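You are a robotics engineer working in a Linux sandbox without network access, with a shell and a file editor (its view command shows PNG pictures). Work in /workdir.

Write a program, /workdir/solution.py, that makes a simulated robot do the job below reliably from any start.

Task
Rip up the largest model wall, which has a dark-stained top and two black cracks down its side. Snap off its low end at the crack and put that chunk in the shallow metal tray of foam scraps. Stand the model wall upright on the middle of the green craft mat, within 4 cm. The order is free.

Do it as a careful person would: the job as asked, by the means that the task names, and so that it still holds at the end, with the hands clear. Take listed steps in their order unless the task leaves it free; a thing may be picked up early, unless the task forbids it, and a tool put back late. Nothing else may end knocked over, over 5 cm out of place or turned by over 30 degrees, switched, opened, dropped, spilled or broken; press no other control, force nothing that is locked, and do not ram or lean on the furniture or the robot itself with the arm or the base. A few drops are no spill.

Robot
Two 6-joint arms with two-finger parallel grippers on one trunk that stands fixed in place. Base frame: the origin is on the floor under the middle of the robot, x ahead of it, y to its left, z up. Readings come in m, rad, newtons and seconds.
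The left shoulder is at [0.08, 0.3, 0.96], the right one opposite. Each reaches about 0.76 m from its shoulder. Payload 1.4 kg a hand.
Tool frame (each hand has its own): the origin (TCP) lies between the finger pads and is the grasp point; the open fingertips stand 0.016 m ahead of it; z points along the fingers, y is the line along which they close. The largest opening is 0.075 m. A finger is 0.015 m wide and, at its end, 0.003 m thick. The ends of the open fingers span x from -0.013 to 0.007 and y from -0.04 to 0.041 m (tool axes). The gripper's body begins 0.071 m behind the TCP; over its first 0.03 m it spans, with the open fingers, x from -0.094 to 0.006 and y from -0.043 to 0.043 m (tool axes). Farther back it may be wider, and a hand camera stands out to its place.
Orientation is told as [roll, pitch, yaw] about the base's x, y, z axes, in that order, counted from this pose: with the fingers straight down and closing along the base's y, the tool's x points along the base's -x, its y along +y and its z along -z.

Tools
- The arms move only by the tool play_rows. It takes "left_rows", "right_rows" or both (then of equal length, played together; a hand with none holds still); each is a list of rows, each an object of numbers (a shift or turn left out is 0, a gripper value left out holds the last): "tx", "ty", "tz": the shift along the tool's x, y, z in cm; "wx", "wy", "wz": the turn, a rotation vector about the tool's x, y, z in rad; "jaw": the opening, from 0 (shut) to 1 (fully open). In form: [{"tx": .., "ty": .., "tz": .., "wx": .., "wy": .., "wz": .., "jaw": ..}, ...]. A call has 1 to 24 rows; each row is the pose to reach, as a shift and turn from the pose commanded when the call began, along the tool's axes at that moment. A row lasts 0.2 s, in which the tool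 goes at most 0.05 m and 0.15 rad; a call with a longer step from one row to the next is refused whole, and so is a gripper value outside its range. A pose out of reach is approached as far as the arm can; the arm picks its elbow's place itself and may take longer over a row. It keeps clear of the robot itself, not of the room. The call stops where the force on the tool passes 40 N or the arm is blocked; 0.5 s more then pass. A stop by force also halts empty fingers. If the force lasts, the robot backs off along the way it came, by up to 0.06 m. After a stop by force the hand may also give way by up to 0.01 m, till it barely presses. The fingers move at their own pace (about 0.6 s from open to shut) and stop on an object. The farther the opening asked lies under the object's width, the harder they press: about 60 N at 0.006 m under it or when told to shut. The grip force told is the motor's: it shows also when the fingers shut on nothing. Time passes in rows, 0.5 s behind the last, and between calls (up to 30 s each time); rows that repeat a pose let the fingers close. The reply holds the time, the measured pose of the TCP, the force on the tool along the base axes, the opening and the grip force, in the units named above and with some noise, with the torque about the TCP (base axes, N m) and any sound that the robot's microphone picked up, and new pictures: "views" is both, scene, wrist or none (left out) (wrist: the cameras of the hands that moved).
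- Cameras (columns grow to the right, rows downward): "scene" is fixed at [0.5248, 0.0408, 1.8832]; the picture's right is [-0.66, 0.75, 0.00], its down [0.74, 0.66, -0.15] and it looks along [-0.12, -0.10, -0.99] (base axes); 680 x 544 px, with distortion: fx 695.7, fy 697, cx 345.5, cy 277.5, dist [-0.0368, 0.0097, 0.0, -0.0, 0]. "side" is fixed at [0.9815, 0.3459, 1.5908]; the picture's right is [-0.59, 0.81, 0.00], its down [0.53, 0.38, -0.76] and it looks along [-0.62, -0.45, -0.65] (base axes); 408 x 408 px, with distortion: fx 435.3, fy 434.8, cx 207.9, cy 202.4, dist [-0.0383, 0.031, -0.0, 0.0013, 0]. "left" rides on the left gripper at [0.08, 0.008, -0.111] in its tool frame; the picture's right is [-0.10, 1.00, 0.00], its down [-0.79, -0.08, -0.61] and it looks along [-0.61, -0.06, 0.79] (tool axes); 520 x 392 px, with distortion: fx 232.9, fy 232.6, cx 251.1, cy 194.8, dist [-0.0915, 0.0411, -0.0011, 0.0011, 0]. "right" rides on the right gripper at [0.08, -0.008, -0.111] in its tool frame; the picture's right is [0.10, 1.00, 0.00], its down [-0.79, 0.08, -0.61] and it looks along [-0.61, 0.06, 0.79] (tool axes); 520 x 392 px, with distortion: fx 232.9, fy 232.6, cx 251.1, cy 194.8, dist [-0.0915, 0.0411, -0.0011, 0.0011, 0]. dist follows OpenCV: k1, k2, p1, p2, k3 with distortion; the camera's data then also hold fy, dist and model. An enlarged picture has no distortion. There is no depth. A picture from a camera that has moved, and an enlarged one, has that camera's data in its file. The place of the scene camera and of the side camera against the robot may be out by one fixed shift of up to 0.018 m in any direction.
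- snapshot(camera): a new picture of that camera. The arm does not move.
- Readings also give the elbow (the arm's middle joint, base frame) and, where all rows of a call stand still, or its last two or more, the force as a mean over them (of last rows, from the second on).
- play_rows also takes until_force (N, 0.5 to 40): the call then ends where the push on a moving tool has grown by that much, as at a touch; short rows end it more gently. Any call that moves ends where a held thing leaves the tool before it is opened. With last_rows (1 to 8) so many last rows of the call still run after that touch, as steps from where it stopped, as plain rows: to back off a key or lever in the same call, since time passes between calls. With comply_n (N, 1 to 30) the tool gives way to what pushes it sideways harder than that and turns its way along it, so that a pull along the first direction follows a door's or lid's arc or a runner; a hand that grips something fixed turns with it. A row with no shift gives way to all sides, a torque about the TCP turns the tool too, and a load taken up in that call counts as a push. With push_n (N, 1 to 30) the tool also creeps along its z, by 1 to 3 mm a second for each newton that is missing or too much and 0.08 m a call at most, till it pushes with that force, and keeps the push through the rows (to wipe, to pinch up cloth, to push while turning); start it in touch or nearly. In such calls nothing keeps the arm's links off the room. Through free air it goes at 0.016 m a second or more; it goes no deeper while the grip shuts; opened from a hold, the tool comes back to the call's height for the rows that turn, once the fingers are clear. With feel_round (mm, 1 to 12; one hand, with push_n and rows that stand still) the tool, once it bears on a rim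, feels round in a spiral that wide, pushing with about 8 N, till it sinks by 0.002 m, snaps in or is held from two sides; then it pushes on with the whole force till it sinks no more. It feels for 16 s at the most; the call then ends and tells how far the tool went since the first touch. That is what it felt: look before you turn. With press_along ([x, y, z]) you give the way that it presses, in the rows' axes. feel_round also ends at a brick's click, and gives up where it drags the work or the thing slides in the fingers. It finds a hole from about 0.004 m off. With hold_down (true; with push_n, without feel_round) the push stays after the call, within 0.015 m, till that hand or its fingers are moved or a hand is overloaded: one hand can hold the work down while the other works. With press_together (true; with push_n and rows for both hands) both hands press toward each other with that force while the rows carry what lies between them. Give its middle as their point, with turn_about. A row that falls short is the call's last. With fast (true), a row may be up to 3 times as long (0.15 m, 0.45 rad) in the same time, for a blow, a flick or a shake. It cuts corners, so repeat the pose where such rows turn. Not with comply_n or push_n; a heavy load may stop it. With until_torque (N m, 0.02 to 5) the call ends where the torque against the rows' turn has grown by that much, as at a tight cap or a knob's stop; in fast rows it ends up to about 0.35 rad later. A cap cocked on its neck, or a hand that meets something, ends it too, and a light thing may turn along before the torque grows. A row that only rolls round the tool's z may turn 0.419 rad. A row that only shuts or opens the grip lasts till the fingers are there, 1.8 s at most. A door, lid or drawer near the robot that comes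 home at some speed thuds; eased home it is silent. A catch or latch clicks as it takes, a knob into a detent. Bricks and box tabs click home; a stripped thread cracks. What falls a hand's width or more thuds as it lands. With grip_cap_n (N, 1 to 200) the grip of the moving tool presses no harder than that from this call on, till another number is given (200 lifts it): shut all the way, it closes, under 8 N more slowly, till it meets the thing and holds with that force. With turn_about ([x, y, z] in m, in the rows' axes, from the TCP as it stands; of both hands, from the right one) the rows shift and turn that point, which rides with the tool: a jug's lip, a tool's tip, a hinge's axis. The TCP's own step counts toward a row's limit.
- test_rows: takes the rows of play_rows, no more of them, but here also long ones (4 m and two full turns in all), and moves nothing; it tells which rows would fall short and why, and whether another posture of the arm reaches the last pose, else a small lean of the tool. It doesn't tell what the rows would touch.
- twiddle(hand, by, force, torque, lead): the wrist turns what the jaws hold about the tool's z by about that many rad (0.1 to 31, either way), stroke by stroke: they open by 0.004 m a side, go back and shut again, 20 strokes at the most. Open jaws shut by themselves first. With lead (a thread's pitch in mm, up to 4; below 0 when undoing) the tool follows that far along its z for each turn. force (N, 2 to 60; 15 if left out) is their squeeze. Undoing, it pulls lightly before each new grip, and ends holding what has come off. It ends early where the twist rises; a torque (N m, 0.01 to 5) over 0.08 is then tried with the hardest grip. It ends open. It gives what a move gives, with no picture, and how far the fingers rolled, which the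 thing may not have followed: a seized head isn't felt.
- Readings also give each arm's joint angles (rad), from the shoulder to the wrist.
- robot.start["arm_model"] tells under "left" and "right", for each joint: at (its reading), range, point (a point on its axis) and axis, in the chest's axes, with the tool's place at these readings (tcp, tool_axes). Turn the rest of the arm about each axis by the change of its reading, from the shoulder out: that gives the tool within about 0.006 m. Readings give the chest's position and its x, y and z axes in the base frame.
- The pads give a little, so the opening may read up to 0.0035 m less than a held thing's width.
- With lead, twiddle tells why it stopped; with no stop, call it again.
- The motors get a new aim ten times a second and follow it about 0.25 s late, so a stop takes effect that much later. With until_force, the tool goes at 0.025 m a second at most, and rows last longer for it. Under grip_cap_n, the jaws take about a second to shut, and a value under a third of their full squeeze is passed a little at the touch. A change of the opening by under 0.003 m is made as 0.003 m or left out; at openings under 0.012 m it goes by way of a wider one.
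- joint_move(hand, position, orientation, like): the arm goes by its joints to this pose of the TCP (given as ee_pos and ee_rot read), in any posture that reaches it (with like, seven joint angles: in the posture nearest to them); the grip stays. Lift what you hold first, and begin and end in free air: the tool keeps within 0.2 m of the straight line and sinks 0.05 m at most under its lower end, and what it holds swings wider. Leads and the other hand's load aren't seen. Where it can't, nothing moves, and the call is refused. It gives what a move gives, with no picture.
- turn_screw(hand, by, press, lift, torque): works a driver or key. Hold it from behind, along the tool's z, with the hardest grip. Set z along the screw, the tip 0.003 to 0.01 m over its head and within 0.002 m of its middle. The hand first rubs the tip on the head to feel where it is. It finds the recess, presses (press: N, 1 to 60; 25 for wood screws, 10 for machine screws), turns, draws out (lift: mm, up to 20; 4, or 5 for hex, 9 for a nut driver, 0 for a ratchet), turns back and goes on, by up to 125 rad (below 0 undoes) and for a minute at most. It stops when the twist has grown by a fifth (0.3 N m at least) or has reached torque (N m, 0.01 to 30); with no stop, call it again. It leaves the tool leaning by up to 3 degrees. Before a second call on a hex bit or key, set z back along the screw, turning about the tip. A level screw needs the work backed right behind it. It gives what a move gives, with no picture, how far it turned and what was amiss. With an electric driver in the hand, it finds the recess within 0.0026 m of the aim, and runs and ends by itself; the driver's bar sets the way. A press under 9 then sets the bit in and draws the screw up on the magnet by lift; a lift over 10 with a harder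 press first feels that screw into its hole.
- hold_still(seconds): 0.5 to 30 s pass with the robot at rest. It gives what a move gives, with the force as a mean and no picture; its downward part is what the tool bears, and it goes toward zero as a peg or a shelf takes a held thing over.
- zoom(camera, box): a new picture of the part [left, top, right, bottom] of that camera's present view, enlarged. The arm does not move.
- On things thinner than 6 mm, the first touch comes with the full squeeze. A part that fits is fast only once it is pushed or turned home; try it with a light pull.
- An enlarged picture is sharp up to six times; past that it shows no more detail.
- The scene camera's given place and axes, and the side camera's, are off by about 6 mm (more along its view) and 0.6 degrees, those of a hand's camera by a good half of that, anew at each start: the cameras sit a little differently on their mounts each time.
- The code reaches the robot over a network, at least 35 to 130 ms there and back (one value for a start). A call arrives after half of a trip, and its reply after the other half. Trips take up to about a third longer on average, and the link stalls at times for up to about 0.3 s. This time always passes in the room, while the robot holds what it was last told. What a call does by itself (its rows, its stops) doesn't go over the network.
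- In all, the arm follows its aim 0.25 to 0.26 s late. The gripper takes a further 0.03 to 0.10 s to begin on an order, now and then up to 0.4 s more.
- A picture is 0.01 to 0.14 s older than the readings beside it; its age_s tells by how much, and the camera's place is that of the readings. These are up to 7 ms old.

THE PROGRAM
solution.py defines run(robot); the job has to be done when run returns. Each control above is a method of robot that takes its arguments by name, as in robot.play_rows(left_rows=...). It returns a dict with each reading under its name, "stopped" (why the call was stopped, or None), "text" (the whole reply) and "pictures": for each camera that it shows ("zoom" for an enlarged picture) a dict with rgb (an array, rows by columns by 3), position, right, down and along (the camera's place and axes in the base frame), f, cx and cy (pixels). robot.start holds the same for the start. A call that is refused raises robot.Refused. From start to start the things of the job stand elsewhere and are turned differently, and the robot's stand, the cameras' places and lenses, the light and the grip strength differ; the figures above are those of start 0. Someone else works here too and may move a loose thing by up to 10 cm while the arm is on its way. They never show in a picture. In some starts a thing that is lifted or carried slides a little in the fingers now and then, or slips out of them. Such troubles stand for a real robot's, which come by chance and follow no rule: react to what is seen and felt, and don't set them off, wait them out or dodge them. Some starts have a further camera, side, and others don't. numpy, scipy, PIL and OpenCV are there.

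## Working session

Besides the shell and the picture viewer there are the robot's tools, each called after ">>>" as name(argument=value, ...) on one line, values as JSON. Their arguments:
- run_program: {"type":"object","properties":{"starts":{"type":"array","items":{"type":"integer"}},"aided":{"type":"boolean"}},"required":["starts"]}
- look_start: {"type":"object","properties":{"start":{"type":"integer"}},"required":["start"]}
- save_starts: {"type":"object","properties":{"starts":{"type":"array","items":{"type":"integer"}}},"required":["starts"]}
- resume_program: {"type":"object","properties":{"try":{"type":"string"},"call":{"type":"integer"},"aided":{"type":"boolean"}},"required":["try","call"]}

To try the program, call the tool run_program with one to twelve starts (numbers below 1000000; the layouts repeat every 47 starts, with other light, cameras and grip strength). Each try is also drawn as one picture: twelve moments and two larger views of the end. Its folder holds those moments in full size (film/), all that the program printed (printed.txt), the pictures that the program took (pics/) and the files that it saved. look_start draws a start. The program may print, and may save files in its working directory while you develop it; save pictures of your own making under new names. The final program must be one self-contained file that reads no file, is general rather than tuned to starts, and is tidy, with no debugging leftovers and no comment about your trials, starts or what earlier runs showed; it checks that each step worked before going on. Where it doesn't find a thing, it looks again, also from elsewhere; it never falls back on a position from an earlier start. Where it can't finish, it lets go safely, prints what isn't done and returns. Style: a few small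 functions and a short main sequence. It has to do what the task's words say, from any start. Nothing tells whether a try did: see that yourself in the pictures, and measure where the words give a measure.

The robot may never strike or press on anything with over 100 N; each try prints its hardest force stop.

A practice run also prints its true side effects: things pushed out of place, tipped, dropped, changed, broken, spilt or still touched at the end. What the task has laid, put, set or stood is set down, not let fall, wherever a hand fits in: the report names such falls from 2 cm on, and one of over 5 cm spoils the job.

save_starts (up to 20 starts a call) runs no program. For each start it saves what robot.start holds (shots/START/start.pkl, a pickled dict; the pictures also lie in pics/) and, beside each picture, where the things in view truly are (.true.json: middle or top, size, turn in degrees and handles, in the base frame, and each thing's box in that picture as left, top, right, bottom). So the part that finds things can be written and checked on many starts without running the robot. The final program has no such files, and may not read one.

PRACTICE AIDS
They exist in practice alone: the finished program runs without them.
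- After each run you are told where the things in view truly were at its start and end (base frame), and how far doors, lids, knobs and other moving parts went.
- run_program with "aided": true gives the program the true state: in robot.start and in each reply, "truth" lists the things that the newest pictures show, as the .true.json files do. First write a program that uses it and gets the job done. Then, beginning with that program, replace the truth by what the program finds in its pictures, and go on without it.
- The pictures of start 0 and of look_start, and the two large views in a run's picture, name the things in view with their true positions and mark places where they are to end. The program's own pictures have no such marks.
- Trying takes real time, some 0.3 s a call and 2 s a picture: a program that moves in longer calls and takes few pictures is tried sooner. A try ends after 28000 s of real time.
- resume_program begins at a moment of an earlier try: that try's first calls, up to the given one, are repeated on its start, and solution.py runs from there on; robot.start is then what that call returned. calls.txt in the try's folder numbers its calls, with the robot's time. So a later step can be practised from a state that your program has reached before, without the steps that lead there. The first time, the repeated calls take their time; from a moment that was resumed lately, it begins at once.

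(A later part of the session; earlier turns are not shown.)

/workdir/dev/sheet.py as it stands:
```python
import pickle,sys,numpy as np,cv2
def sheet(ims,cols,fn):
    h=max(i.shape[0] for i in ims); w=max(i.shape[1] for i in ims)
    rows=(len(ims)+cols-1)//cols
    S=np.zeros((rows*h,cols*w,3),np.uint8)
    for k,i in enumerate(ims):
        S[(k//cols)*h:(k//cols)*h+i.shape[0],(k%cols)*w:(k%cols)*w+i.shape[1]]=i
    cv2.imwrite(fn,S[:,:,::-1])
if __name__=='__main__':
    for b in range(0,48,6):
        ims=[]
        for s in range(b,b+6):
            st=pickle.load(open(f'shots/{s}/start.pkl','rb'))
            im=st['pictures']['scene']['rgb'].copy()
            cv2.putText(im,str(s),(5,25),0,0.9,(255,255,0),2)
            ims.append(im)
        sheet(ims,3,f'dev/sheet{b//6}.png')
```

```bash
cd /workdir; cat dev/exp7.py; cat dev/model.txt; ls start0 start0/pics; cat shots/7/pics/000_scene.true.json | head -c 3000
```

```text
import numpy as np, cv2
from scipy.spatial.transform import Rotation
deg=np.radians
def rot(v): return cv2.Rodrigues(np.array(v,float))[0]
def frame(R,p):
    T=np.eye(4); T[:3,:3],T[:3,3]=R,p; return T
DOWN=np.diag([-1.,1,-1]); inv=np.linalg.inv
def hand(x,z,t): return frame(rot([0,-deg(t),0])@DOWN,[x/1e3,0,z/1e3])
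def pose(r,s): return frame(Rotation.from_euler('xyz',r[s+'_ee_rot']).as_matrix()@DOWN,r[s+'_ee_pos'])
class X:
    def __init__(s,robot,P):
        s.robot=robot; s.r=robot.start; s.aim=pose(s.r,'left'); s.WR=inv(pose(s.r,'right'))@s.aim@inv(P)
    def wall(s): return pose(s.r,'right')@s.WR
    def rel(s): return inv(s.wall())@pose(s.r,'left')
    def go(s,G):
        D=inv(s.aim)@G; w=Rotation.from_matrix(D[:3,:3]).as_rotvec(); t=D[:3,3]
        n=int(max(np.linalg.norm(w)/.1,np.linalg.norm(t)/.015))+1
        s.r=s.robot.play_rows(left_rows=[dict(zip(("tx","ty","tz","wx","wy","wz"),(np.r_[100*t,w]*k/n).tolist())) for k in range(1,n+1)]); s.aim=G
        if s.r['stopped'] or 'out of reach' in s.r['text']: s.aim=pose(s.r,'left'); print('!',end='')
    def settle(s,P):
        for k in range(6):
            G=s.wall()@P; C=pose(s.r,'left')
            if k and np.linalg.norm(G[:3,3]-C[:3,3])<.0015: break
            s.go(frame(G[:3,:3]@C[:3,:3].T@s.aim[:3,:3],s.aim[:3,3]+G[:3,3]-C[:3,3]))
    def grip(s,j): s.r=s.robot.play_rows(left_rows=[{'jaw':j}]); return s.r['left_gripper_width']

def twist(x,v,about=None):
    A=x.aim; W=x.wall(); R=rot(W[:3,:3]@deg(np.array(v,float))); c=(W@[-.06,0,.018,1])[:3]
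    return frame(R,c-R@c)@A
def mom(x):
    W=x.wall()[:3,:3].T; r=x.r
    return (W@np.array(r['left_moment'])).round(2),(W@(np.array(r['left_force'])-r['right_force'])/2).round(0),r['left_gripper_width'],r['right_gripper_width']
def probe(x,tag):
    x.grip(.7); x.settle(hand(-80,18,45)); o=x.grip(0)
    A=x.aim; m0=x.r['right_moment'][2]-x.r['left_moment'][2]
    x.go(twist(x,(0,0,5))); m=(x.r['right_moment'][2]-x.r['left_moment'][2]-m0)/2; x.go(A)
    print('probe',tag,o,'%.2f'%m); return m<.35
def run(robot):
    x=X(robot,hand(-80,21,45)); x.grip(.7)
    x.settle(hand(-100,30,45))
    x.r=robot.play_rows(right_rows=[dict(tx=-.707*k,tz=-.707*k) for k in (1,2,3,4,4.5)])
    if probe(x,'first'): return
    for sg in (1,-1):
        x.grip(.8); x.settle(frame(np.eye(3),[0,sg*.008,0])@hand(-80,18,45)); x.grip(0)
        if probe(x,'slam'): return
    for sg in (1,-1):
        x.grip(1); c=np.array([-.06,0,0]); R=rot([0,0,deg(sg*22)])
        x.settle(frame(R,c-R@c)@hand(-70,18,45)); x.grip(0); print(' skew',*mom(x))
        if probe(x,'skew'): return
    for sg in (1,-1):
        A=x.aim
        for k in range(5):
            x.go(twist(x,(sg*7,0,0))); print(' roll',*mom(x))
        x.go(A)
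        if probe(x,'roll'): return
STAINS = """
|+----+-:::..:.   :.                 =@- :--=-:..: ..:.:.-:.-   . :*%*-:::.::::::|
|+=----::::..:.   :-                 :#%.:-===-:::. .:--=+*=-.:::..**%*==-:....::|
|%=----:::. ...   ::           .   .=**@+--=+*+-...:..:-+*%+-====-:+*%%**+:.  ..:|
|%=----:::..... ..-.     ....  .   .+%*----=+%%+..:-:::=###+-===--:-+%**%#+=:: .:|
|+=---::::........:      .:.. .. .  -*- .-=+%%%=.:+*+==+@#%*==*+=--=%%**%*%%#%: .|
|=-----:::..:....::     .::.   .:-....  .--+%%%+:-%%%==+#%*+=++=+**%##%%%*%%##%+:|
|-------::..::::.:=     ...    :**::... ..:-++=::=###+=+*====%%%*%####%%#%*=%%*%=|
|-----::..:.-++: .=           .+%**+:::.  ....  .:%##%%%*-:*%%%%##**%%#@#*+=%%*%*|
|----:::..:-%#-: .-           +%*%*+-::+=....    .-%%##%+::+**++++==%%%##%*+*+==-|
|----:::.::-*@*:..:         .-#%-*==+-+**-=-:.    :+*%##%=-=::.....-*%###*%*+==-.|
|---::::::-=++=-:.+    ..:...%@+--==++%%%*==:.....:-=%%%%%==::.:::-:=**%#**%++=*=|
|==-:::-==%#+=--.:*.  .-==-..*+::-=+==+%@#**-:=*+=...:*%#%*+-:-=*=::=***%+:=+-:+*|
|+=--:===+*++=-=-++::.:===:.....:--==+*#@###--*%%+...:--+++=:::*%*:+-*%%+-. :=.:=|
|-=-:-==-+==-==*##+==--=:.....::-=-:=%#@##%%=+%%%=. ..::---:-:.+**..-+++=: .::  :|
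|==--========+**@@%++---....  .:---:-*###*=+-=+++=.  .----:.:: .:. .==++-  ...  :|
|*+---=-===-=%**@@+=+*-.....  .:-::-:*%+++--::::.    .----:..:.    .====:       :|
|%+---=-:---=##*%#-.::.......  ......+%=-::. ..       ...     .    .-::..      ..|
|*=--:==-:::=*+*+*: .  ......   .    :+-:...                       .:...       ..|
"""
RELIEF = """
|445666784014453678966653355|
|545555652012232231444324344|
|555554544202222231253322333|
|565443432223232332045441464|
|564333324567535565466554987|
|553323336899869998889856977|
"""
start0:
pics

start0/pics:
000_left.json
000_left.png
000_right.json
000_right.png
000_scene.json
000_scene.png
000_side.json
000_side.png
{"time_s": 0.0, "things": [{"name": "cracked wall end", "centre": [0.607, -0.113, 0.88], "size": [0.014, 0.037, 0.034], "yaw": -168.0, "tilt": 0, "foot_top_z": [0.863, 0.897], "box": [418, 389, 429, 415]}, {"name": "scrap tray", "centre": [0.585, 0.242, 0.871], "size": [0.12, 0.085, 0.022], "yaw": 6.0, "tilt": 0, "foot_top_z": [0.86, 0.882], "box": [423, 184, 494, 237]}, {"name": "model wall", "centre": [0.544, -0.125, 0.895], "size": [0.122, 0.037, 0.064], "yaw": -168.0, "tilt": 0, "foot_top_z": [0.863, 0.927], "box": [346, 381, 425, 415]}, {"name": "middle of the craft mat", "top": [0.662, -0.154, 0.863], "size": [0.11, 0.11], "yaw": 90.0}, {"name": "dryer heat switch", "centre": [0.581, -0.324, 0.902], "handles": [[0.581, -0.324, 0.903]], "moves": "slides", "axis": [-0.1, 0.98, -0.16], "now": 0.01, "shut_open": [0.0, 0.02], "box": [371, 530, 379, 539]}, {"name": "red paint brush", "centre": [0.459, -0.132, 0.867], "size": [0.18, 0.009, 0.009], "yaw": 91.0, "tilt": 9, "foot_top_z": [0.86, 0.874], "box": [317, 337, 349, 444]}, {"name": "black paint bottle", "centre": [0.5, 0.35, 0.909], "size": [0.036, 0.036, 0.098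], "yaw": 65.0, "tilt": 0, "foot_top_z": [0.86, 0.958], "box": [417, 126, 441, 161]}, {"name": "lid", "centre": [0.5, 0.35, 0.953], "size": [0.024, 0.024, 0.016], "yaw": 65.0, "tilt": 0, "foot_top_z": [0.945, 0.961], "box": [425, 117, 440, 134]}, {"name": "white paint bottle", "centre": [0.508, 0.408, 0.909], "size": [0.036, 0.036, 0.098], "yaw": 77.0, "tilt": 0, "foot_top_z": [0.86, 0.958], "box": [430, 102, 452, 137]}, {"name": "lid", "centre": [0.508, 0.408, 0.953], "size": [0.024, 0.024, 0.016], "yaw": 77.0, "tilt": 0, "foot_top_z": [0.945, 0.961], "box": [437, 92, 451, 109]}, {"name": "foam offcut", "centre": [0.549, 0.248, 0.869], "size": [0.019, 0.017, 0.011], "yaw": -84.0, "tilt": 0, "foot_top_z": [0.864, 0.875], "box": [435, 197, 445, 209]}, {"name": "grey paint bottle", "centre": [0.5, 0.466, 0.909], "size": [0.036, 0.036, 0.098], "yaw": 89.0, "tilt": 0, "foot_top_z": [0.86, 0.958], "box": [431, 76, 455, 108]}, {"name": "hair dryer", "centre": [0.637, -0.369, 0.9], "size": [0.208, 0.204, 0.077], "yaw": 6.0, "tilt": 1, "foot_top_z": [0.859, 0.941], "box": [360, 499, 393, 560]}, {"name": "lid", "centre": [0.5, 0.466, 0.953], "size": [0.024, 0.024, 0.016], "yaw": 89.0, "tilt": 0, "foot_top_z": [0.945, 0.961], "box": [440, 67, 454, 83]}, {"name": "foam offcut", "centre": [0.557, 0.219, 0.869], "size": [0.022, 0.014, 0.011], "yaw": -84.0, "tilt": 0, "foot_top_z": [0.864, 0.875], "box": [436, 211, 445, 225]}, {"name": "umber paint bottle", "centre": [0.508, 0.524, 0.909], "size": [0.036, 0.036, 0.098], "yaw": 101.0, "tilt": 0, "foot_top_z": [0.86, 0.958], "box": [444, 54, 465, 91]}]}
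```

View /workdir/start0/pics/000_scene.png

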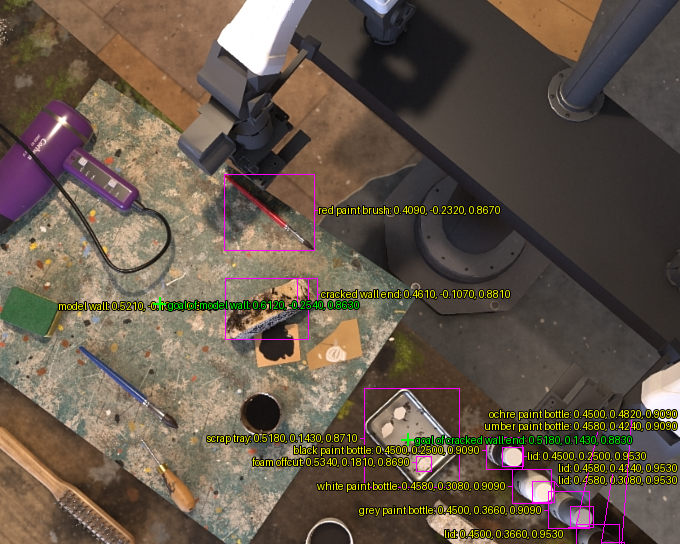

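```bash
cd /workdir && for r in 015_start7 016_start11 017_start11 018_start7 019_start7; do echo "== $r"; head -c 2600 runs/$r/printed.txt; done; ls runs/019_start7 runs/019_start7/pics | head -40
```

```text
== 015_start7
cmd [-4  0  0] depth -2.7 0.0364 55.4
0 [6.3, -7.6, -0.6] [12.0, 8.0, 0.4] [0.44, -0.3, 0.41] 0.0364 0.0969  
1 [8.8, -11.6, 1.1] [5.5, 10.1, -1.0] [0.66, -0.14, 0.73] 0.0364 0.1000  
2 [5.4, -12.9, 0.3] [5.8, 15.1, -1.4] [0.63, -0.13, 1.17] 0.0364 0.1038  
3 [1.1, -14.2, 1.1] [4.1, 14.8, -1.8] [0.29, -0.1, 1.03] 0.0367 0.1081  
4 [2.4, -19.2, 0.4] [1.7, 19.3, -2.4] [0.34, -0.09, 1.47] 0.0367 0.1115  
5 [0.1, 0.5, -0.1] [0.4, 0.0, 0.4] [-0.02, 0.0, 0.01] 0.0 0.2693 stopped in row 3 (left hand): the held thing left the tool; the commanded pose is now the measured one ['stopped in row 3 (left hand): the held thing left the tool; ']
== 016_start11
cmd -18 depth -11.7 0.0357 55.3
cmd -16 depth -10.9 0.0357 55.3
yaw 0 F [0. 2. 0.] M [-0.07  0.04 -0.05] op 0.0357 yaw -2.0 tilt 6 5 d 65.3 
yaw 4 F [ 1.  3. -0.] M [-0.06 -0.03 -0.12] op 0.0357 yaw 2.0 tilt 6 5 d 66.3 
yaw 8 F [-1.  2.  0.] M [-0.08  0.07 -0.31] op 0.0357 yaw 4.0 tilt 6 5 d 67.3 
yaw 12 F [-0.  1.  0.] M [ 0.07  0.1  -0.43] op 0.0357 yaw 7.0 tilt 7 5 d 67.3 
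BROKE
== 017_start11
before F [ 1.  1. -1.] M [0.04 0.03 0.08] op 0.0531 yaw 3.0 tilt 6 6 d 66.5 
cmd -12 depth -6.3 0.036 55.3
pull 0 F [-0.  2. -0.] M [0.01 0.02 0.04] op 0.036 yaw -1.0 tilt 6 6 d 66.5 
pull 15 F [3. 4. 0.] M [-0.09  0.07  0.13] op 0.036 yaw -3.0 tilt 6 6 d 66.3 
pull 30 F [4. 3. 0.] M [-0.1   0.11  0.23] op 0.036 yaw -5.0 tilt 7 6 d 68.1 
pull 45 F [ 6.  1. -0.] M [-0.1   0.06  0.33] op 0.036 yaw -7.0 tilt 7 7 d 69.7 
BROKE
== 018_start7
tilt 45 z 21: -96. -92. -89. -87/20[36.4 0.70] -84/21[36.4 0.68] 
tilt 45 z 29: -96. -93. -91. -87. -84/29[36.0 0.67] -81/28[36.4 0.65] 
tilt 45 z 13: -96. -93. -90/12[36.0 0.75] -87/13[36.4 0.72] 
tilt 58 z 21: -96. -94. -90. -87/21[36.4 0.69] -85/21[36.4 0.75] 
tilt 58 z 13: -96. -93. -90/12[36.0 1.15] -87/9[36.4 0.91] 
== 019_start7
probe first 0.0364 0.72
probe slam 0.0367 0.68
probe slam 0.0367 0.52
 skew [ 0.25  0.1  -0.37] [-0.  0.  1.] 0.0421 0.0364
probe skew 0.0367 0.48
!!!!!! skew [0.1  0.04 0.19] [-1. -1.  0.] 0.0414 0.0364
probe skew 0.0367 0.67
 roll [-0.66 -0.    0.02] [1. 5. 1.] 0.0364 0.0364
 roll [-1.33  0.07  0.16] [1. 6. 1.] 0.0364 0.0364
 roll [-1.92  0.16  0.32] [2. 6. 2.] 0.0364 0.0364
 roll [-2.45  0.13  0.36] [2. 8. 2.] 0.0371 0.0367
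 roll [-2.6   0.07  0.46] [1. 6. 3.] 0.0389 0.0371
probe roll 0.0367 0.53
 roll [1.06 0.08 0.16] [ 1. -8. -1.] 0.0364 0.036
 roll [ 1.67  0.36 -0.07] [2. 1. 2.] 0.0367 0.0364
! roll [ 1.99  0.2  -0.39] [ 1. -0.  2.] 0.0367 0.0364
! roll [ 1.88  0.24 -0.23] [ 1. -6. -0.] 0.0367 0.0364
! roll [ 1.77  0.21 -0.23] [ 2. -0.  1.] 0.0367 0.0364
probe roll 0.036 0.42
runs/019_start7:
calls.txt
film
film.png
printed.txt
solution.pyls: cannot access 'runs/019_start7/pics': No such file or directory
```

```bash
cd /workdir && cat dev/show.py && cat > dev/exp8.py <<'EOF'
import numpy as np, cv2
from PIL import Image
from scipy.spatial.transform import Rotation
deg=np.radians
def rot(v): return cv2.Rodrigues(np.array(v,float))[0]
def frame(R,p):
    T=np.eye(4); T[:3,:3],T[:3,3]=R,p; return T
DOWN=np.diag([-1.,1,-1]); inv=np.linalg.inv
def hand(x,z,t): return frame(rot([0,-deg(t),0])@DOWN,[x/1e3,0,z/1e3])
def pose(r,s): return frame(Rotation.from_euler('xyz',r[s+'_ee_rot']).as_matrix()@DOWN,r[s+'_ee_pos'])
def pixel(pic, points):
    d = (points - pic["position"]) @ np.c_[pic["right"], pic["down"], pic["along"]]
    p = d[..., :2] / np.maximum(d[..., 2:], 1e-3)
    return p * pic["f"] + [pic["cx"], pic["cy"]]
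class X:
    def __init__(s,robot,P):
        s.robot=robot; s.r=robot.start; s.aim=pose(s.r,'left'); s.WR=inv(pose(s.r,'right'))@s.aim@inv(P)
    def wall(s): return pose(s.r,'right')@s.WR
    def rel(s): return inv(s.wall())@pose(s.r,'left')
    def go(s,G):
        D=inv(s.aim)@G; w=Rotation.from_matrix(D[:3,:3]).as_rotvec(); t=D[:3,3]
        n=int(max(np.linalg.norm(w)/.1,np.linalg.norm(t)/.015))+1
        s.r=s.robot.play_rows(left_rows=[dict(zip(("tx","ty","tz","wx","wy","wz"),(np.r_[100*t,w]*k/n).tolist())) for k in range(1,n+1)]); s.aim=G
        if s.r['stopped'] or 'out of reach' in s.r['text']: s.aim=pose(s.r,'left'); print('!',end='')
    def settle(s,P):
        for k in range(6):
            G=s.wall()@P; C=pose(s.r,'left')
            if k and np.linalg.norm(G[:3,3]-C[:3,3])<.0015: break
            s.go(frame(G[:3,:3]@C[:3,:3].T@s.aim[:3,:3],s.aim[:3,3]+G[:3,3]-C[:3,3]))
    def grip(s,j): s.r=s.robot.play_rows(left_rows=[{'jaw':j}]); return s.r['left_gripper_width']
def shots(x,tag):
    r=x.robot.snapshot(camera='scene'); t={t['name']:t for t in r['truth']}
    c=np.array(t['cracked wall end']['centre']) if 'cracked wall end' in t else pose(x.r,'left')[:3,3]
    print(tag,(x.rel()[:3,3]*1e3).round(1),x.r['left_gripper_width'],[(t[k]['centre'],t[k]['yaw'],t[k]['tilt']) for k in ('model wall','cracked wall end') if k in t])
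    out=[]
    for cam,h in (('scene',45),('side',36),('left',75)):
        try: pic=x.robot.snapshot(camera=cam)['pictures'][cam]
        except Exception: continue
        u,v=pixel(pic,c if cam!='left' else (pose(x.r,'left')@[0,0,.016,1])[:3])
        z=x.robot.zoom(camera=cam,box=[int(u-h),int(v-h),int(u+h),int(v+h)])['pictures']['zoom']['rgb']
        out.append(cv2.resize(z,(450,450)))
    Image.fromarray(np.hstack(out)).save(f'z_{tag}.png')
def run(robot):
    x=X(robot,hand(-80,21,45))
    for d in (-86,-92):
        x.grip(.7); x.settle(hand(d,21,45)); shots(x,f'{-d}open') if d==-92 else None
        x.grip(0); shots(x,f'{-d}')
EOF
cp dev/exp8.py solution.py
```

```text
import sys; sys.path.insert(0,'/workdir/dev')
from sheet import sheet
import cv2,glob
cols=int(sys.argv[1]); H=int(sys.argv[2])
fs=sys.argv[3:]
ims=[]
for f in fs:
    i=cv2.imread(f)[:,:,::-1]
    i=cv2.resize(i,None,fx=H/i.shape[0],fy=H/i.shape[0],interpolation=cv2.INTER_AREA if H<i.shape[0] else cv2.INTER_CUBIC)
    cv2.putText(i,f.split('/')[-1][:-4],(4,16),0,0.55,(255,255,0),1)
    ims.append(i)
sheet(ims,cols,'/workdir/dev/tmp.png')
```

>>> resume_program(try="011_start7", call=77, aided=true)

```text
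start 7: the program ran to its end; ended at 100 s after 29 calls; force stops 0; side effects: craft mat is still touched; wall is still touched; picture: runs/021_start7/film.png
truly, at the start (base frame, m): cracked wall end middle [0.607, -0.113, 0.88], turned -168.0 degrees; scrap tray middle [0.585, 0.242, 0.871], turned 6.0 degrees; model wall middle [0.544, -0.125, 0.895], turned -168.0 degrees; middle of the craft mat top [0.662, -0.154, 0.863], turned 90.0 degrees; dryer heat switch middle [0.581, -0.324, 0.902], slid to 0.01 (shut 0.0, open 0.02); red paint brush middle [0.459, -0.132, 0.867], turned 91.0 degrees; black paint bottle middle [0.5, 0.35, 0.909], turned 65.0 degrees; lid middle [0.5, 0.35, 0.953], turned 65.0 degrees; white paint bottle middle [0.508, 0.408, 0.909], turned 77.0 degrees; lid middle [0.508, 0.408, 0.953], turned 77.0 degrees; foam offcut middle [0.549, 0.248, 0.869], turned -84.0 degrees; grey paint bottle middle [0.5, 0.466, 0.909], turned 89.0 degrees; hair dryer middle [0.637, -0.369, 0.9], turned 6.0 degrees; lid middle [0.5, 0.466, 0.953], turned 89.0 degrees; foam offcut middle [0.557, 0.219, 0.869], turned -84.0 degrees; umber paint bottle middle [0.508, 0.524, 0.909], turned 101.0 degrees
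truly, at the end (base frame, m): cracked wall end middle [0.494, 0.017, 0.88], turned -87.0 degrees; scrap tray middle [0.585, 0.242, 0.871], turned 6.0 degrees; model wall middle [0.496, -0.047, 0.895], turned -87.0 degrees; middle of the craft mat top [0.662, -0.154, 0.863], turned 90.0 degrees; long palette middle [0.543, 0.084, 0.864], turned 90.0 degrees; red paint brush middle [0.459, -0.132, 0.867], turned 91.0 degrees; foam offcut middle [0.48, 0.132, 0.861], turned 140.0 degrees; square palette middle [0.598, 0.012, 0.864], turned 90.0 degrees; rinse tin middle [0.678, 0.065, 0.901], turned 90.0 degrees; foam offcut middle [0.557, 0.219, 0.869], turned -84.0 degrees; craft mat middle [0.662, -0.154, 0.861], turned 90.0 degrees; foam offcut middle [0.549, 0.248, 0.869], turned -84.0 degrees; foam offcut middle [0.626, 0.235, 0.869], turned -84.0 degrees; dryer heat switch middle [0.581, -0.324, 0.902], slid to 0.01 (shut 0.0, open 0.02); blue mop brush middle [0.786, -0.11, 0.868], turned 94.0 degrees; black paint bottle middle [0.5, 0.35, 0.909], turned 65.0 degrees
truly, parts that move: dryer heat switch slides from 0 (shut) to 20 (open) mm: 10 at the start, 10 to 10 on the way, 10 at the end
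86 [-86.1  -0.4  20.3] 0.0364 [([0.499, -0.046, 0.896], -88.0, 1), ([0.497, 0.018, 0.881], -88.0, 0)]
92open [-91.3   0.1  20.8] 0.0522 [([0.499, -0.046, 0.896], -88.0, 1), ([0.497, 0.018, 0.881], -88.0, 1)]
92 [-93.6   3.3  21.4] 0.0 [([0.496, -0.047, 0.895], -87.0, 0), ([0.494, 0.017, 0.88], -87.0, 0)]
```

```bash
cd /workdir && ls runs/021_start7 && python3 dev/show.py 1 400 runs/021_start7/z_86.png runs/021_start7/z_92open.png runs/021_start7/z_92.png
```

```text
calls.txt
film
film.png
pics
printed.txt
solution.py
z_86.png
z_92.png
z_92open.png
```

View /workdir/dev/tmp.png

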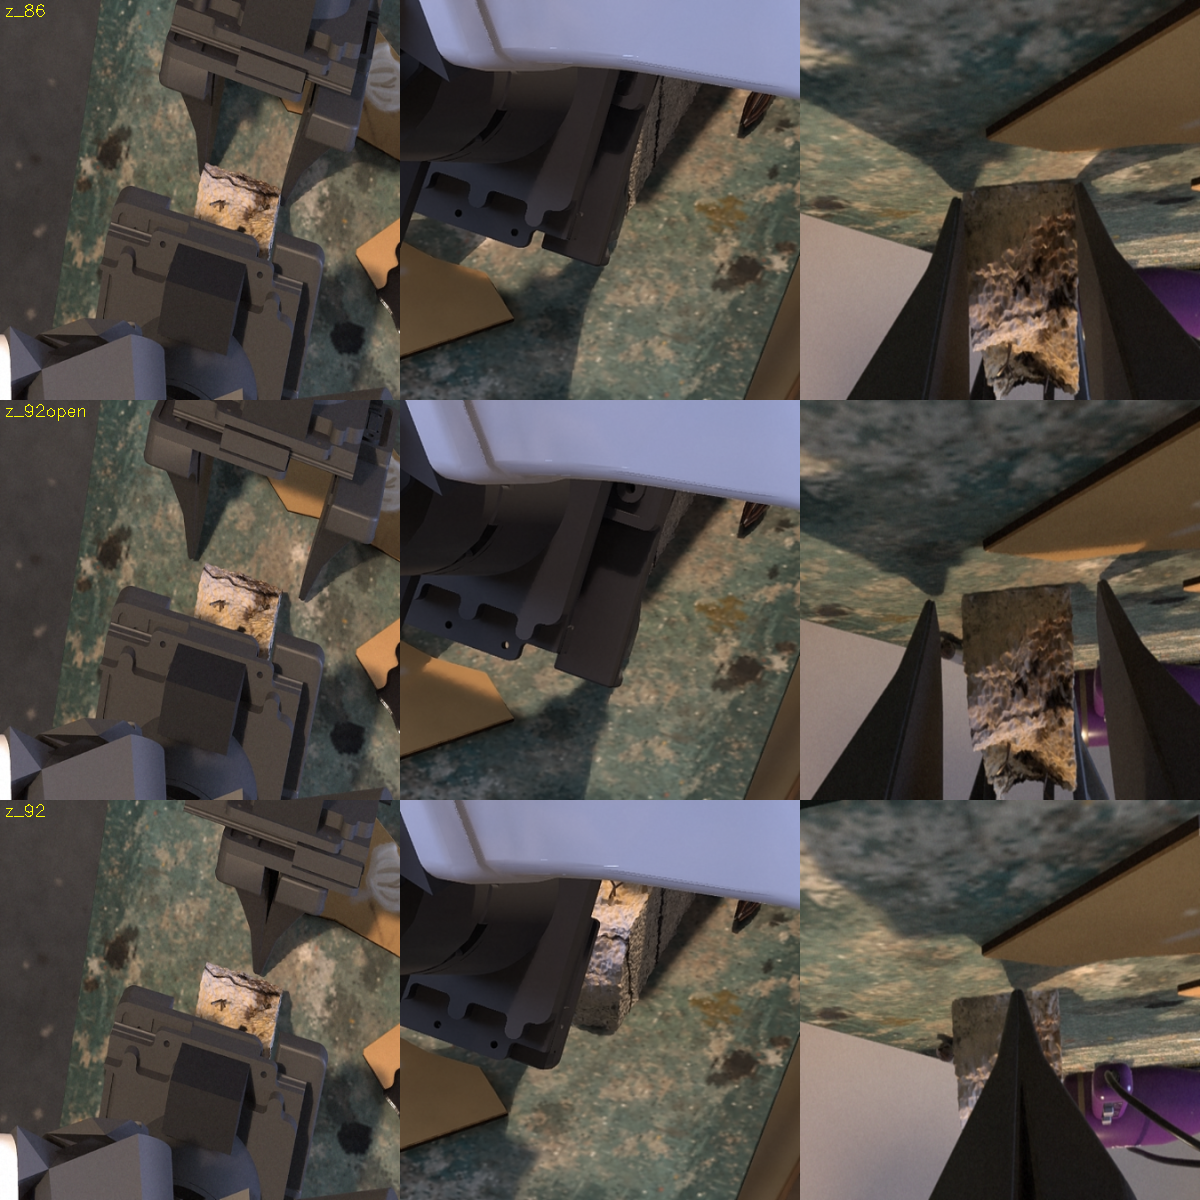

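```bash
cd /workdir && cut -c1-150 runs/011_start11/printed.txt | sed -n 1,60p; sed -n 40,58p runs/011_start11/calls.txt | cut -c1-140; cat dev/exp4.py | sed -n 1,200p | tail -32
```

```text
mat 0.61 [ 620 -180  863] [ 0  0 96]
wall 0.96 [ 641 -126  863] [  0   0 -60]
plan right [ 0 15 30  0]
   cal right 0.63 [-1.25  4.5  -0.75]
  right eye 0.89 [ 635 -139  863] [  2   1 -58]
   cal right 0.56 [-1.    4.75 -1.25]
  right eye 0.89 [ 635 -142  864] [  1   1 -58]
  grip 0.0366 [ 0.6 -0.1 -1.4] offset [ -5.9 -15.6   1.4]
   sink [ 0.6  0.3 -4.8] [3.9, 1.9, 4.2]
   sink [ 0.1 -0.2  0. ] [5.9, 1.8, 4.2]
wall 0.96 [480 -84 863] [  0   0 -90]
  right eye 0.89 [475 -92 866] [  3   3 -89]
  right eye 0.88 [475 -93 865] [  4   3 -89]
  grip 0.0363 [ 1.2 -0.3  1.4] offset [-5.3 -9.3  2.4]
   cal left 0.78 [ 2.75  0.75 -6.25]
  left eye 0.82 [ 479 -113  871] [ 10  -1 -89]
   cal left 0.81 [ 2.75  1.25 -6.25]
  left eye 0.81 [ 478 -114  873] [ 10  -2 -89]
      rel [-100    2   77] [ 0  0 -1]
  left eye 0.78 [ 476 -114  874] [ 10  -2 -89]
      rel [-89   2  48] [0 1 0]
  left eye 0.78 [ 472 -117  875] [  9  -3 -91]
      rel [-85  -1  34] [1 1 2]
  left eye 0.79 [ 468 -115  874] [  8  -3 -93]
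      rel [-76   2  22] [1 0 2]
  bend 5 0.0363 0.0363 0.05 2.0
  bend 10 0.0363 0.0363 0.3 6.0
  bend 15 0.0363 0.0363 0.11 11.0
  pulled 0.0363 0.0256
tray 0.75 [558 218 881] [0 0 4]
tray goal [546 218 890] [180  25 180]
  tray eye 0.61 [559 189 868] [0 0 1]
   sink [ 0.3  0.  -0.2] [2.6, -1.3, 5.3]
wall 0.97 [486 -84 863] [  0   0 -91]
plan right [ 0 30  0  0]
  right eye 0.89 [480 -92 861] [  2   3 -89]
  right eye 0.88 [479 -91 861] [  2   4 -89]
  grip 0.0363 [ 0.8 -1.9 -0.1] offset [-6.9 -7.5 -2.5]
   sink [ 0.1 -0.2  0.1] [3.3, 0.8, 5.8]
wall 0.96 [ 623 -161  863] [  0   0 178]
40 60.8 s play_rows
41 61.6 s play_rows
42 62.4 s play_rows
43 63.1 s play_rows
44 63.9 s play_rows
45 64.7 s play_rows
46 64.8 s snapshot
47 65.8 s play_rows
48 66.6 s play_rows
49 66.7 s snapshot
50 68.2 s play_rows
51 69.2 s play_rows
52 69.3 s snapshot
53 70.4 s play_rows
54 70.5 s snapshot
55 71.5 s play_rows
56 71.6 s snapshot
57 72.8 s play_rows
58 73.8 s play_rows
import numpy as np, cv2
from scipy.spatial.transform import Rotation
deg=np.radians
def rot(v): return cv2.Rodrigues(np.array(v,float))[0]
def frame(R,p):
    T=np.eye(4); T[:3,:3],T[:3,3]=R,p; return T
P=frame(rot([0,-deg(45),0])@np.diag([-1.,1,-1]),[-.0775,0,.021])
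class X:
    def __init__(s,robot): s.r=robot; s.aim=P.copy()
    def to(s,shift,turn,tag):
        c=np.array([-.062,0,.018]); R=rot(deg(np.array(turn,float)))
        G=frame(R,c-R@c+np.array(shift)/1e3)@P
        D=np.linalg.inv(s.aim)@G; w=Rotation.from_matrix(D[:3,:3]).as_rotvec(); t=D[:3,3]
        n=int(max(np.linalg.norm(w)/.06,np.linalg.norm(t)/.01))+1
        rows=[dict(zip(("tx","ty","tz","wx","wy","wz"),(np.r_[100*t,w]*k/n).tolist())) for k in range(1,n+1)]
        r=s.r.play_rows(left_rows=rows); s.aim=G
        if r['stopped']: print('STOP',r['stopped'][:70]); return True
        if tag:
            tr={t['name']:t for t in s.r.snapshot(camera='left')['truth']}; a,b=tr['model wall'],tr['cracked wall end']
            W=rot([0,0,deg(a['yaw'])]).T
            f=W@(np.array(r['left_force'])-r['right_force'])/2; m=W@np.array(r['left_moment'])
            d=np.linalg.norm(np.array(a['centre'])-b['centre'])
            print(tag,'F',f.round(0),'M',m.round(2),'op',r['left_gripper_width'],'yaw',b['yaw']-a['yaw'],'tilt',a['tilt'],b['tilt'],'d %.1f'%(d*1e3),[l[:60] for l in r['text'].splitlines() if not l.startswith(('left','right','chest','time'))] or '')
            return abs(b['yaw']-a['yaw'])>5 or abs(a['tilt']-b['tilt'])>5 or d>.07
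def run(robot):
    x=X(robot); Z=(0,0,0)
    for name,sh,tu in TESTS:
        for k in (.5,1):
            if x.to(np.array(sh)*k,np.array(tu)*k,'%s %.1f'%(name,k)): print('BROKE'); return
        x.to(Z,Z,'')
Z=(0,0,0)
TESTS=[('pitch+',Z,(0,14,0)),('pitch-',Z,(0,-14,0)),('roll+',Z,(16,0,0)),('roll-',Z,(-16,0,0)),('yaw-',Z,(0,0,-18)),('up',(0,0,40),Z),('side',(0,40,0),Z),('pull',(-80,0,0),Z)]
```

```bash
cd /workdir && python3 - <<'EOF'
s=open('dev/exp8.py').read()
base=s[:s.index('def run(robot)')]
base+='''
def st(x,tag):
    t={t['name']:t for t in x.robot.snapshot(camera='left')['truth']}; a,b=t.get('model wall'),t.get('cracked wall end'); r=x.r
    W=x.wall()[:3,:3].T; tr=''
    if a and b: tr=((rot([0,0,deg(a['yaw'])]).T@(np.array(b['centre'])-a['centre'])*1e3).round(0).tolist(),b['yaw']-a['yaw'],a['tilt'],b['tilt'])
    print(tag,(x.rel()[:3,3]*1e3).round(0).tolist(),r['left_gripper_width'],(W@(np.array(r['left_force'])-r['right_force'])/2).round(0).tolist(),(W@np.array(r['left_moment'])).round(2).tolist(),tr)
def sh(x,v): return frame(np.eye(3),x.wall()[:3,:3]@np.array(v)/1e3)@x.aim
def twist(x,v):
    A=x.aim; W=x.wall(); R=rot(W[:3,:3]@deg(np.array(v,float))); c=(W@[-.06,0,.018,1])[:3]
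    return frame(R,c-R@c)@A
'''
open('dev/expbase.py','w').write(base)
open('solution.py','w').write(base+'''
def run(robot):
    x=X(robot,hand(-80,21,45)); x.grip(.7); st(x,'open')
    x.settle(hand(-102,30,45)); x.grip(0)
    for y in (.012,):
        x.settle(frame(np.eye(3),[0,y,0])@hand(-100,28,45)); st(x,'front')
        for k in range(6):
            x.go(sh(x,(12,0,0))); st(x,'push')
        shots(x,'push')
        x.settle(hand(-102,30,45)); st(x,'back')
''')
EOF
```

```text
(no output)
```

>>> resume_program(try="011_start7", call=77, aided=true)

```text
start 7: the program ran to its end; ended at 112 s after 40 calls; force stops 0; side effects: wall is still touched; picture: runs/022_start7/film.png
truly, at the start (base frame, m): cracked wall end middle [0.607, -0.113, 0.88], turned -168.0 degrees; scrap tray middle [0.585, 0.242, 0.871], turned 6.0 degrees; model wall middle [0.544, -0.125, 0.895], turned -168.0 degrees; middle of the craft mat top [0.662, -0.154, 0.863], turned 90.0 degrees; dryer heat switch middle [0.581, -0.324, 0.902], slid to 0.01 (shut 0.0, open 0.02); red paint brush middle [0.459, -0.132, 0.867], turned 91.0 degrees; black paint bottle middle [0.5, 0.35, 0.909], turned 65.0 degrees; lid middle [0.5, 0.35, 0.953], turned 65.0 degrees; white paint bottle middle [0.508, 0.408, 0.909], turned 77.0 degrees; lid middle [0.508, 0.408, 0.953], turned 77.0 degrees; foam offcut middle [0.549, 0.248, 0.869], turned -84.0 degrees; grey paint bottle middle [0.5, 0.466, 0.909], turned 89.0 degrees; hair dryer middle [0.637, -0.369, 0.9], turned 6.0 degrees; lid middle [0.5, 0.466, 0.953], turned 89.0 degrees; foam offcut middle [0.557, 0.219, 0.869], turned -84.0 degrees; umber paint bottle middle [0.508, 0.524, 0.909], turned 101.0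 degrees
truly, at the end (base frame, m): cracked wall end middle [0.497, 0.015, 0.88], turned -88.0 degrees; scrap tray middle [0.585, 0.242, 0.871], turned 6.0 degrees; model wall middle [0.499, -0.049, 0.895], turned -88.0 degrees; middle of the craft mat top [0.662, -0.154, 0.863], turned 90.0 degrees; long palette middle [0.543, 0.084, 0.864], turned 90.0 degrees; red paint brush middle [0.459, -0.132, 0.867], turned 91.0 degrees; foam offcut middle [0.48, 0.132, 0.861], turned 140.0 degrees; square palette middle [0.598, 0.012, 0.864], turned 90.0 degrees; rinse tin middle [0.678, 0.065, 0.901], turned 90.0 degrees; foam offcut middle [0.557, 0.219, 0.869], turned -84.0 degrees; craft mat middle [0.662, -0.154, 0.861], turned 90.0 degrees; foam offcut middle [0.549, 0.248, 0.869], turned -84.0 degrees; foam offcut middle [0.626, 0.235, 0.869], turned -84.0 degrees; dryer heat switch middle [0.581, -0.324, 0.902], slid to 0.01 (shut 0.0, open 0.02); blue mop brush middle [0.786, -0.11, 0.868], turned 94.0 degrees; black paint bottle middle [0.5, 0.35, 0.909], turned 65.0 degrees
truly, parts that move: dryer heat switch slides from 0 (shut) to 20 (open) mm: 10 at the start, 10 to 10 on the way, 10 at the end
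open [-80.0, 0.0, 21.0] 0.0526 [-1.0, -1.0, -0.0] [-0.03, 0.03, 0.06] ([-64.0, 1.0, -15.0], 0.0, 0, 0)
front [-100.0, 12.0, 29.0] 0.0 [-1.0, 0.0, -1.0] [0.06, 0.02, 0.01] ([-64.0, 1.0, -15.0], 0.0, 0, 0)
push [-90.0, 11.0, 32.0] 0.0 [-0.0, 2.0, 0.0] [-0.04, 0.03, -0.06] ([-64.0, 1.0, -15.0], 0.0, 0, 0)
push [-84.0, 10.0, 34.0] 0.0 [-1.0, -2.0, -1.0] [0.06, -0.02, -0.07] ([-64.0, 0.0, -15.0], 0.0, 0, 0)
push [-82.0, 10.0, 35.0] 0.0 [-4.0, -3.0, -0.0] [-0.02, -0.05, -0.06] ([-64.0, 0.0, -15.0], 0.0, 0, 0)
push [-81.0, 9.0, 35.0] 0.0 [-5.0, -4.0, -1.0] [0.08, -0.06, -0.09] ([-64.0, 1.0, -15.0], 0.0, 0, 0)
push [-80.0, 9.0, 36.0] 0.0 [-6.0, -4.0, -1.0] [0.05, -0.02, -0.11] ([-64.0, -1.0, -15.0], 0.0, 0, 0)
push [-79.0, 9.0, 36.0] 0.0 [-8.0, -4.0, 0.0] [0.01, -0.04, -0.06] ([-65.0, 0.0, -15.0], 0.0, 0, 0)
push [-78.8   8.5  36.4] 0.0 [([0.502, -0.056, 0.895], -89.0, 0), ([0.501, 0.009, 0.88], -89.0, 0)]
back [-102.0, 1.0, 29.0] 0.0 [0.0, 6.0, 0.0] [-0.07, 0.01, -0.04] ([-64.0, 0.0, -15.0], 0.0, 0, 0)
```

```bash
cd /workdir && cat dev/expbase.py > solution.py && cat >> solution.py <<'EOF'

def run(robot):
    x=X(robot,hand(-76,22,45)); st(x,'open'); shots(x,'start')
    for d in (-66,-70,-74,-78,-82,-86,-90,-93):
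        x.grip(.7); x.settle(hand(d,22,45)); st(x,'  open') if d in(-70,-86) else None
        o=x.grip(0); A=x.aim
        if d in (-78,-86): shots(x,str(-d))
        if o>.03: x.go(twist(x,(0,0,6)))
        st(x,'%d'%d); x.go(A)
EOF
```

```text
(no output)
```

>>> resume_program(try="011_start11", call=49, aided=true)

```text
start 11: the program ran to its end; ended at 123 s after 88 calls; force stops 0; side effects: wall is still touched; picture: runs/023_start11/film.png
truly, at the start (base frame, m): cracked wall end middle [0.597, -0.09, 0.88], turned -60.0 degrees; scrap tray middle [0.546, 0.197, 0.871], turned -178.0 degrees; model wall middle [0.629, -0.146, 0.895], turned -60.0 degrees; middle of the craft mat top [0.612, -0.204, 0.863], turned 90.0 degrees; red paint brush middle [0.409, -0.182, 0.867], turned 91.0 degrees; black paint bottle middle [0.45, 0.3, 0.909], turned 65.0 degrees; lid middle [0.45, 0.3, 0.953], turned 65.0 degrees; white paint bottle middle [0.458, 0.358, 0.909], turned 77.0 degrees; lid middle [0.458, 0.358, 0.953], turned 77.0 degrees; grey paint bottle middle [0.45, 0.416, 0.909], turned 89.0 degrees; dryer speed switch middle [0.537, -0.426, 0.91], slid to 0.0 (shut 0.0, open 0.02); lid middle [0.45, 0.416, 0.953], turned 89.0 degrees; foam offcut middle [0.506, 0.207, 0.869], turned 92.0 degrees; umber paint bottle middle [0.458, 0.474, 0.909], turned 101.0 degrees; craft mat middle [0.612, -0.204, 0.861], turned 90.0 degrees; lid middle [0.458, 0.474, 0.953], turned 101.0 degrees
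truly, at the end (base frame, m): cracked wall end middle [0.472, -0.037, 0.883], turned -89.0 degrees; scrap tray middle [0.546, 0.197, 0.871], turned -178.0 degrees; model wall middle [0.471, -0.101, 0.897], turned -90.0 degrees; middle of the craft mat top [0.612, -0.204, 0.863], turned 90.0 degrees; long palette middle [0.493, 0.034, 0.864], turned 90.0 degrees; square palette middle [0.548, -0.038, 0.864], turned 90.0 degrees; red paint brush middle [0.409, -0.182, 0.867], turned 91.0 degrees; foam offcut middle [0.43, 0.082, 0.861], turned 140.0 degrees; rinse tin middle [0.628, 0.015, 0.901], turned 90.0 degrees; craft mat middle [0.612, -0.204, 0.861], turned 90.0 degrees; foam offcut middle [0.506, 0.207, 0.869], turned 92.0 degrees; foam offcut middle [0.582, 0.188, 0.869], turned 92.0 degrees; foam offcut middle [0.576, 0.218, 0.869], turned 92.0 degrees; dryer heat switch middle [0.531, -0.374, 0.902], slid to 0.01 (shut 0.0, open 0.02); blue mop brush middle [0.736, -0.16, 0.868], turned 94.0 degrees; dryer speed switch middle [0.537, -0.426, 0.91], slid to 0.0 (shut 0.0, open 0.02)
truly, parts that move: dryer speed switch slides from 0 (shut) to 20 (open) mm: 0 at the start, 0 to 0 on the way, 0 at the end; dryer heat switch slides from 0 (shut) to 20 (open) mm: 10 at the start, 10 to 10 on the way, 10 at the end
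open [-76.0, 0.0, 22.0] 0.0561 [-2.0, -2.0, -1.0] [0.03, 0.02, 0.04] ([-65.0, 0.0, -14.0], 3.0, 6, 6)
start [-76.   0.  22.] 0.0561 [([0.469, -0.103, 0.897], -90.0, 6), ([0.469, -0.038, 0.883], -87.0, 6)]
-66 [-65.0, -2.0, 23.0] 0.0363 [-1.0, 2.0, 0.0] [0.17, 0.06, -0.59] ([-65.0, 1.0, -12.0], 1.0, 7, 5)
  open [-71.0, -0.0, 22.0] 0.0522 [-1.0, -2.0, -0.0] [0.06, 0.04, 0.04] ([-64.0, 1.0, -14.0], 1.0, 6, 6)
-70 [-69.0, -2.0, 23.0] 0.0363 [0.0, 3.0, -1.0] [0.16, 0.01, -0.7] ([-65.0, 1.0, -13.0], 2.0, 6, 6)
-74 [-75.0, -1.0, 21.0] 0.0363 [0.0, 2.0, -1.0] [0.36, -0.08, -0.35] ([-65.0, 1.0, -13.0], 3.0, 6, 6)
78 [-77.5   0.2  22. ] 0.0363 [([0.47, -0.102, 0.897], -90.0, 6), ([0.471, -0.037, 0.885], -92.0, 4)]
-78 [-77.0, -3.0, 22.0] 0.0363 [1.0, 3.0, -1.0] [-0.05, -0.06, -0.23] ([-65.0, 1.0, -13.0], 3.0, 6, 4)
-82 [-82.0, -3.0, 23.0] 0.036 [1.0, 3.0, -1.0] [-0.04, 0.07, -0.35] ([-66.0, 0.0, -14.0], 6.0, 6, 6)
  open [-86.0, 0.0, 21.0] 0.0528 [-1.0, -1.0, -0.0] [-0.02, 0.02, -0.03] ([-64.0, 2.0, -14.0], 1.0, 7, 7)
86 [-85.4  -0.3  21. ] 0.0357 [([0.469, -0.1, 0.897], -89.0, 7), ([0.471, -0.036, 0.884], -91.0, 4)]
-86 [-85.0, -3.0, 22.0] 0.0357 [0.0, 2.0, 0.0] [-0.0, -0.01, -0.22] ([-65.0, 3.0, -13.0], 3.0, 7, 4)
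-90 [-90.0, -4.0, 22.0] 0.0 [-1.0, -1.0, 0.0] [-0.03, -0.01, 0.02] ([-64.0, 2.0, -13.0], 0.0, 7, 7)
-93 [-92.0, -0.0, 22.0] 0.0 [-1.0, -1.0, 0.0] [-0.02, 0.03, 0.03] ([-64.0, 1.0, -14.0], 1.0, 7, 7)
```

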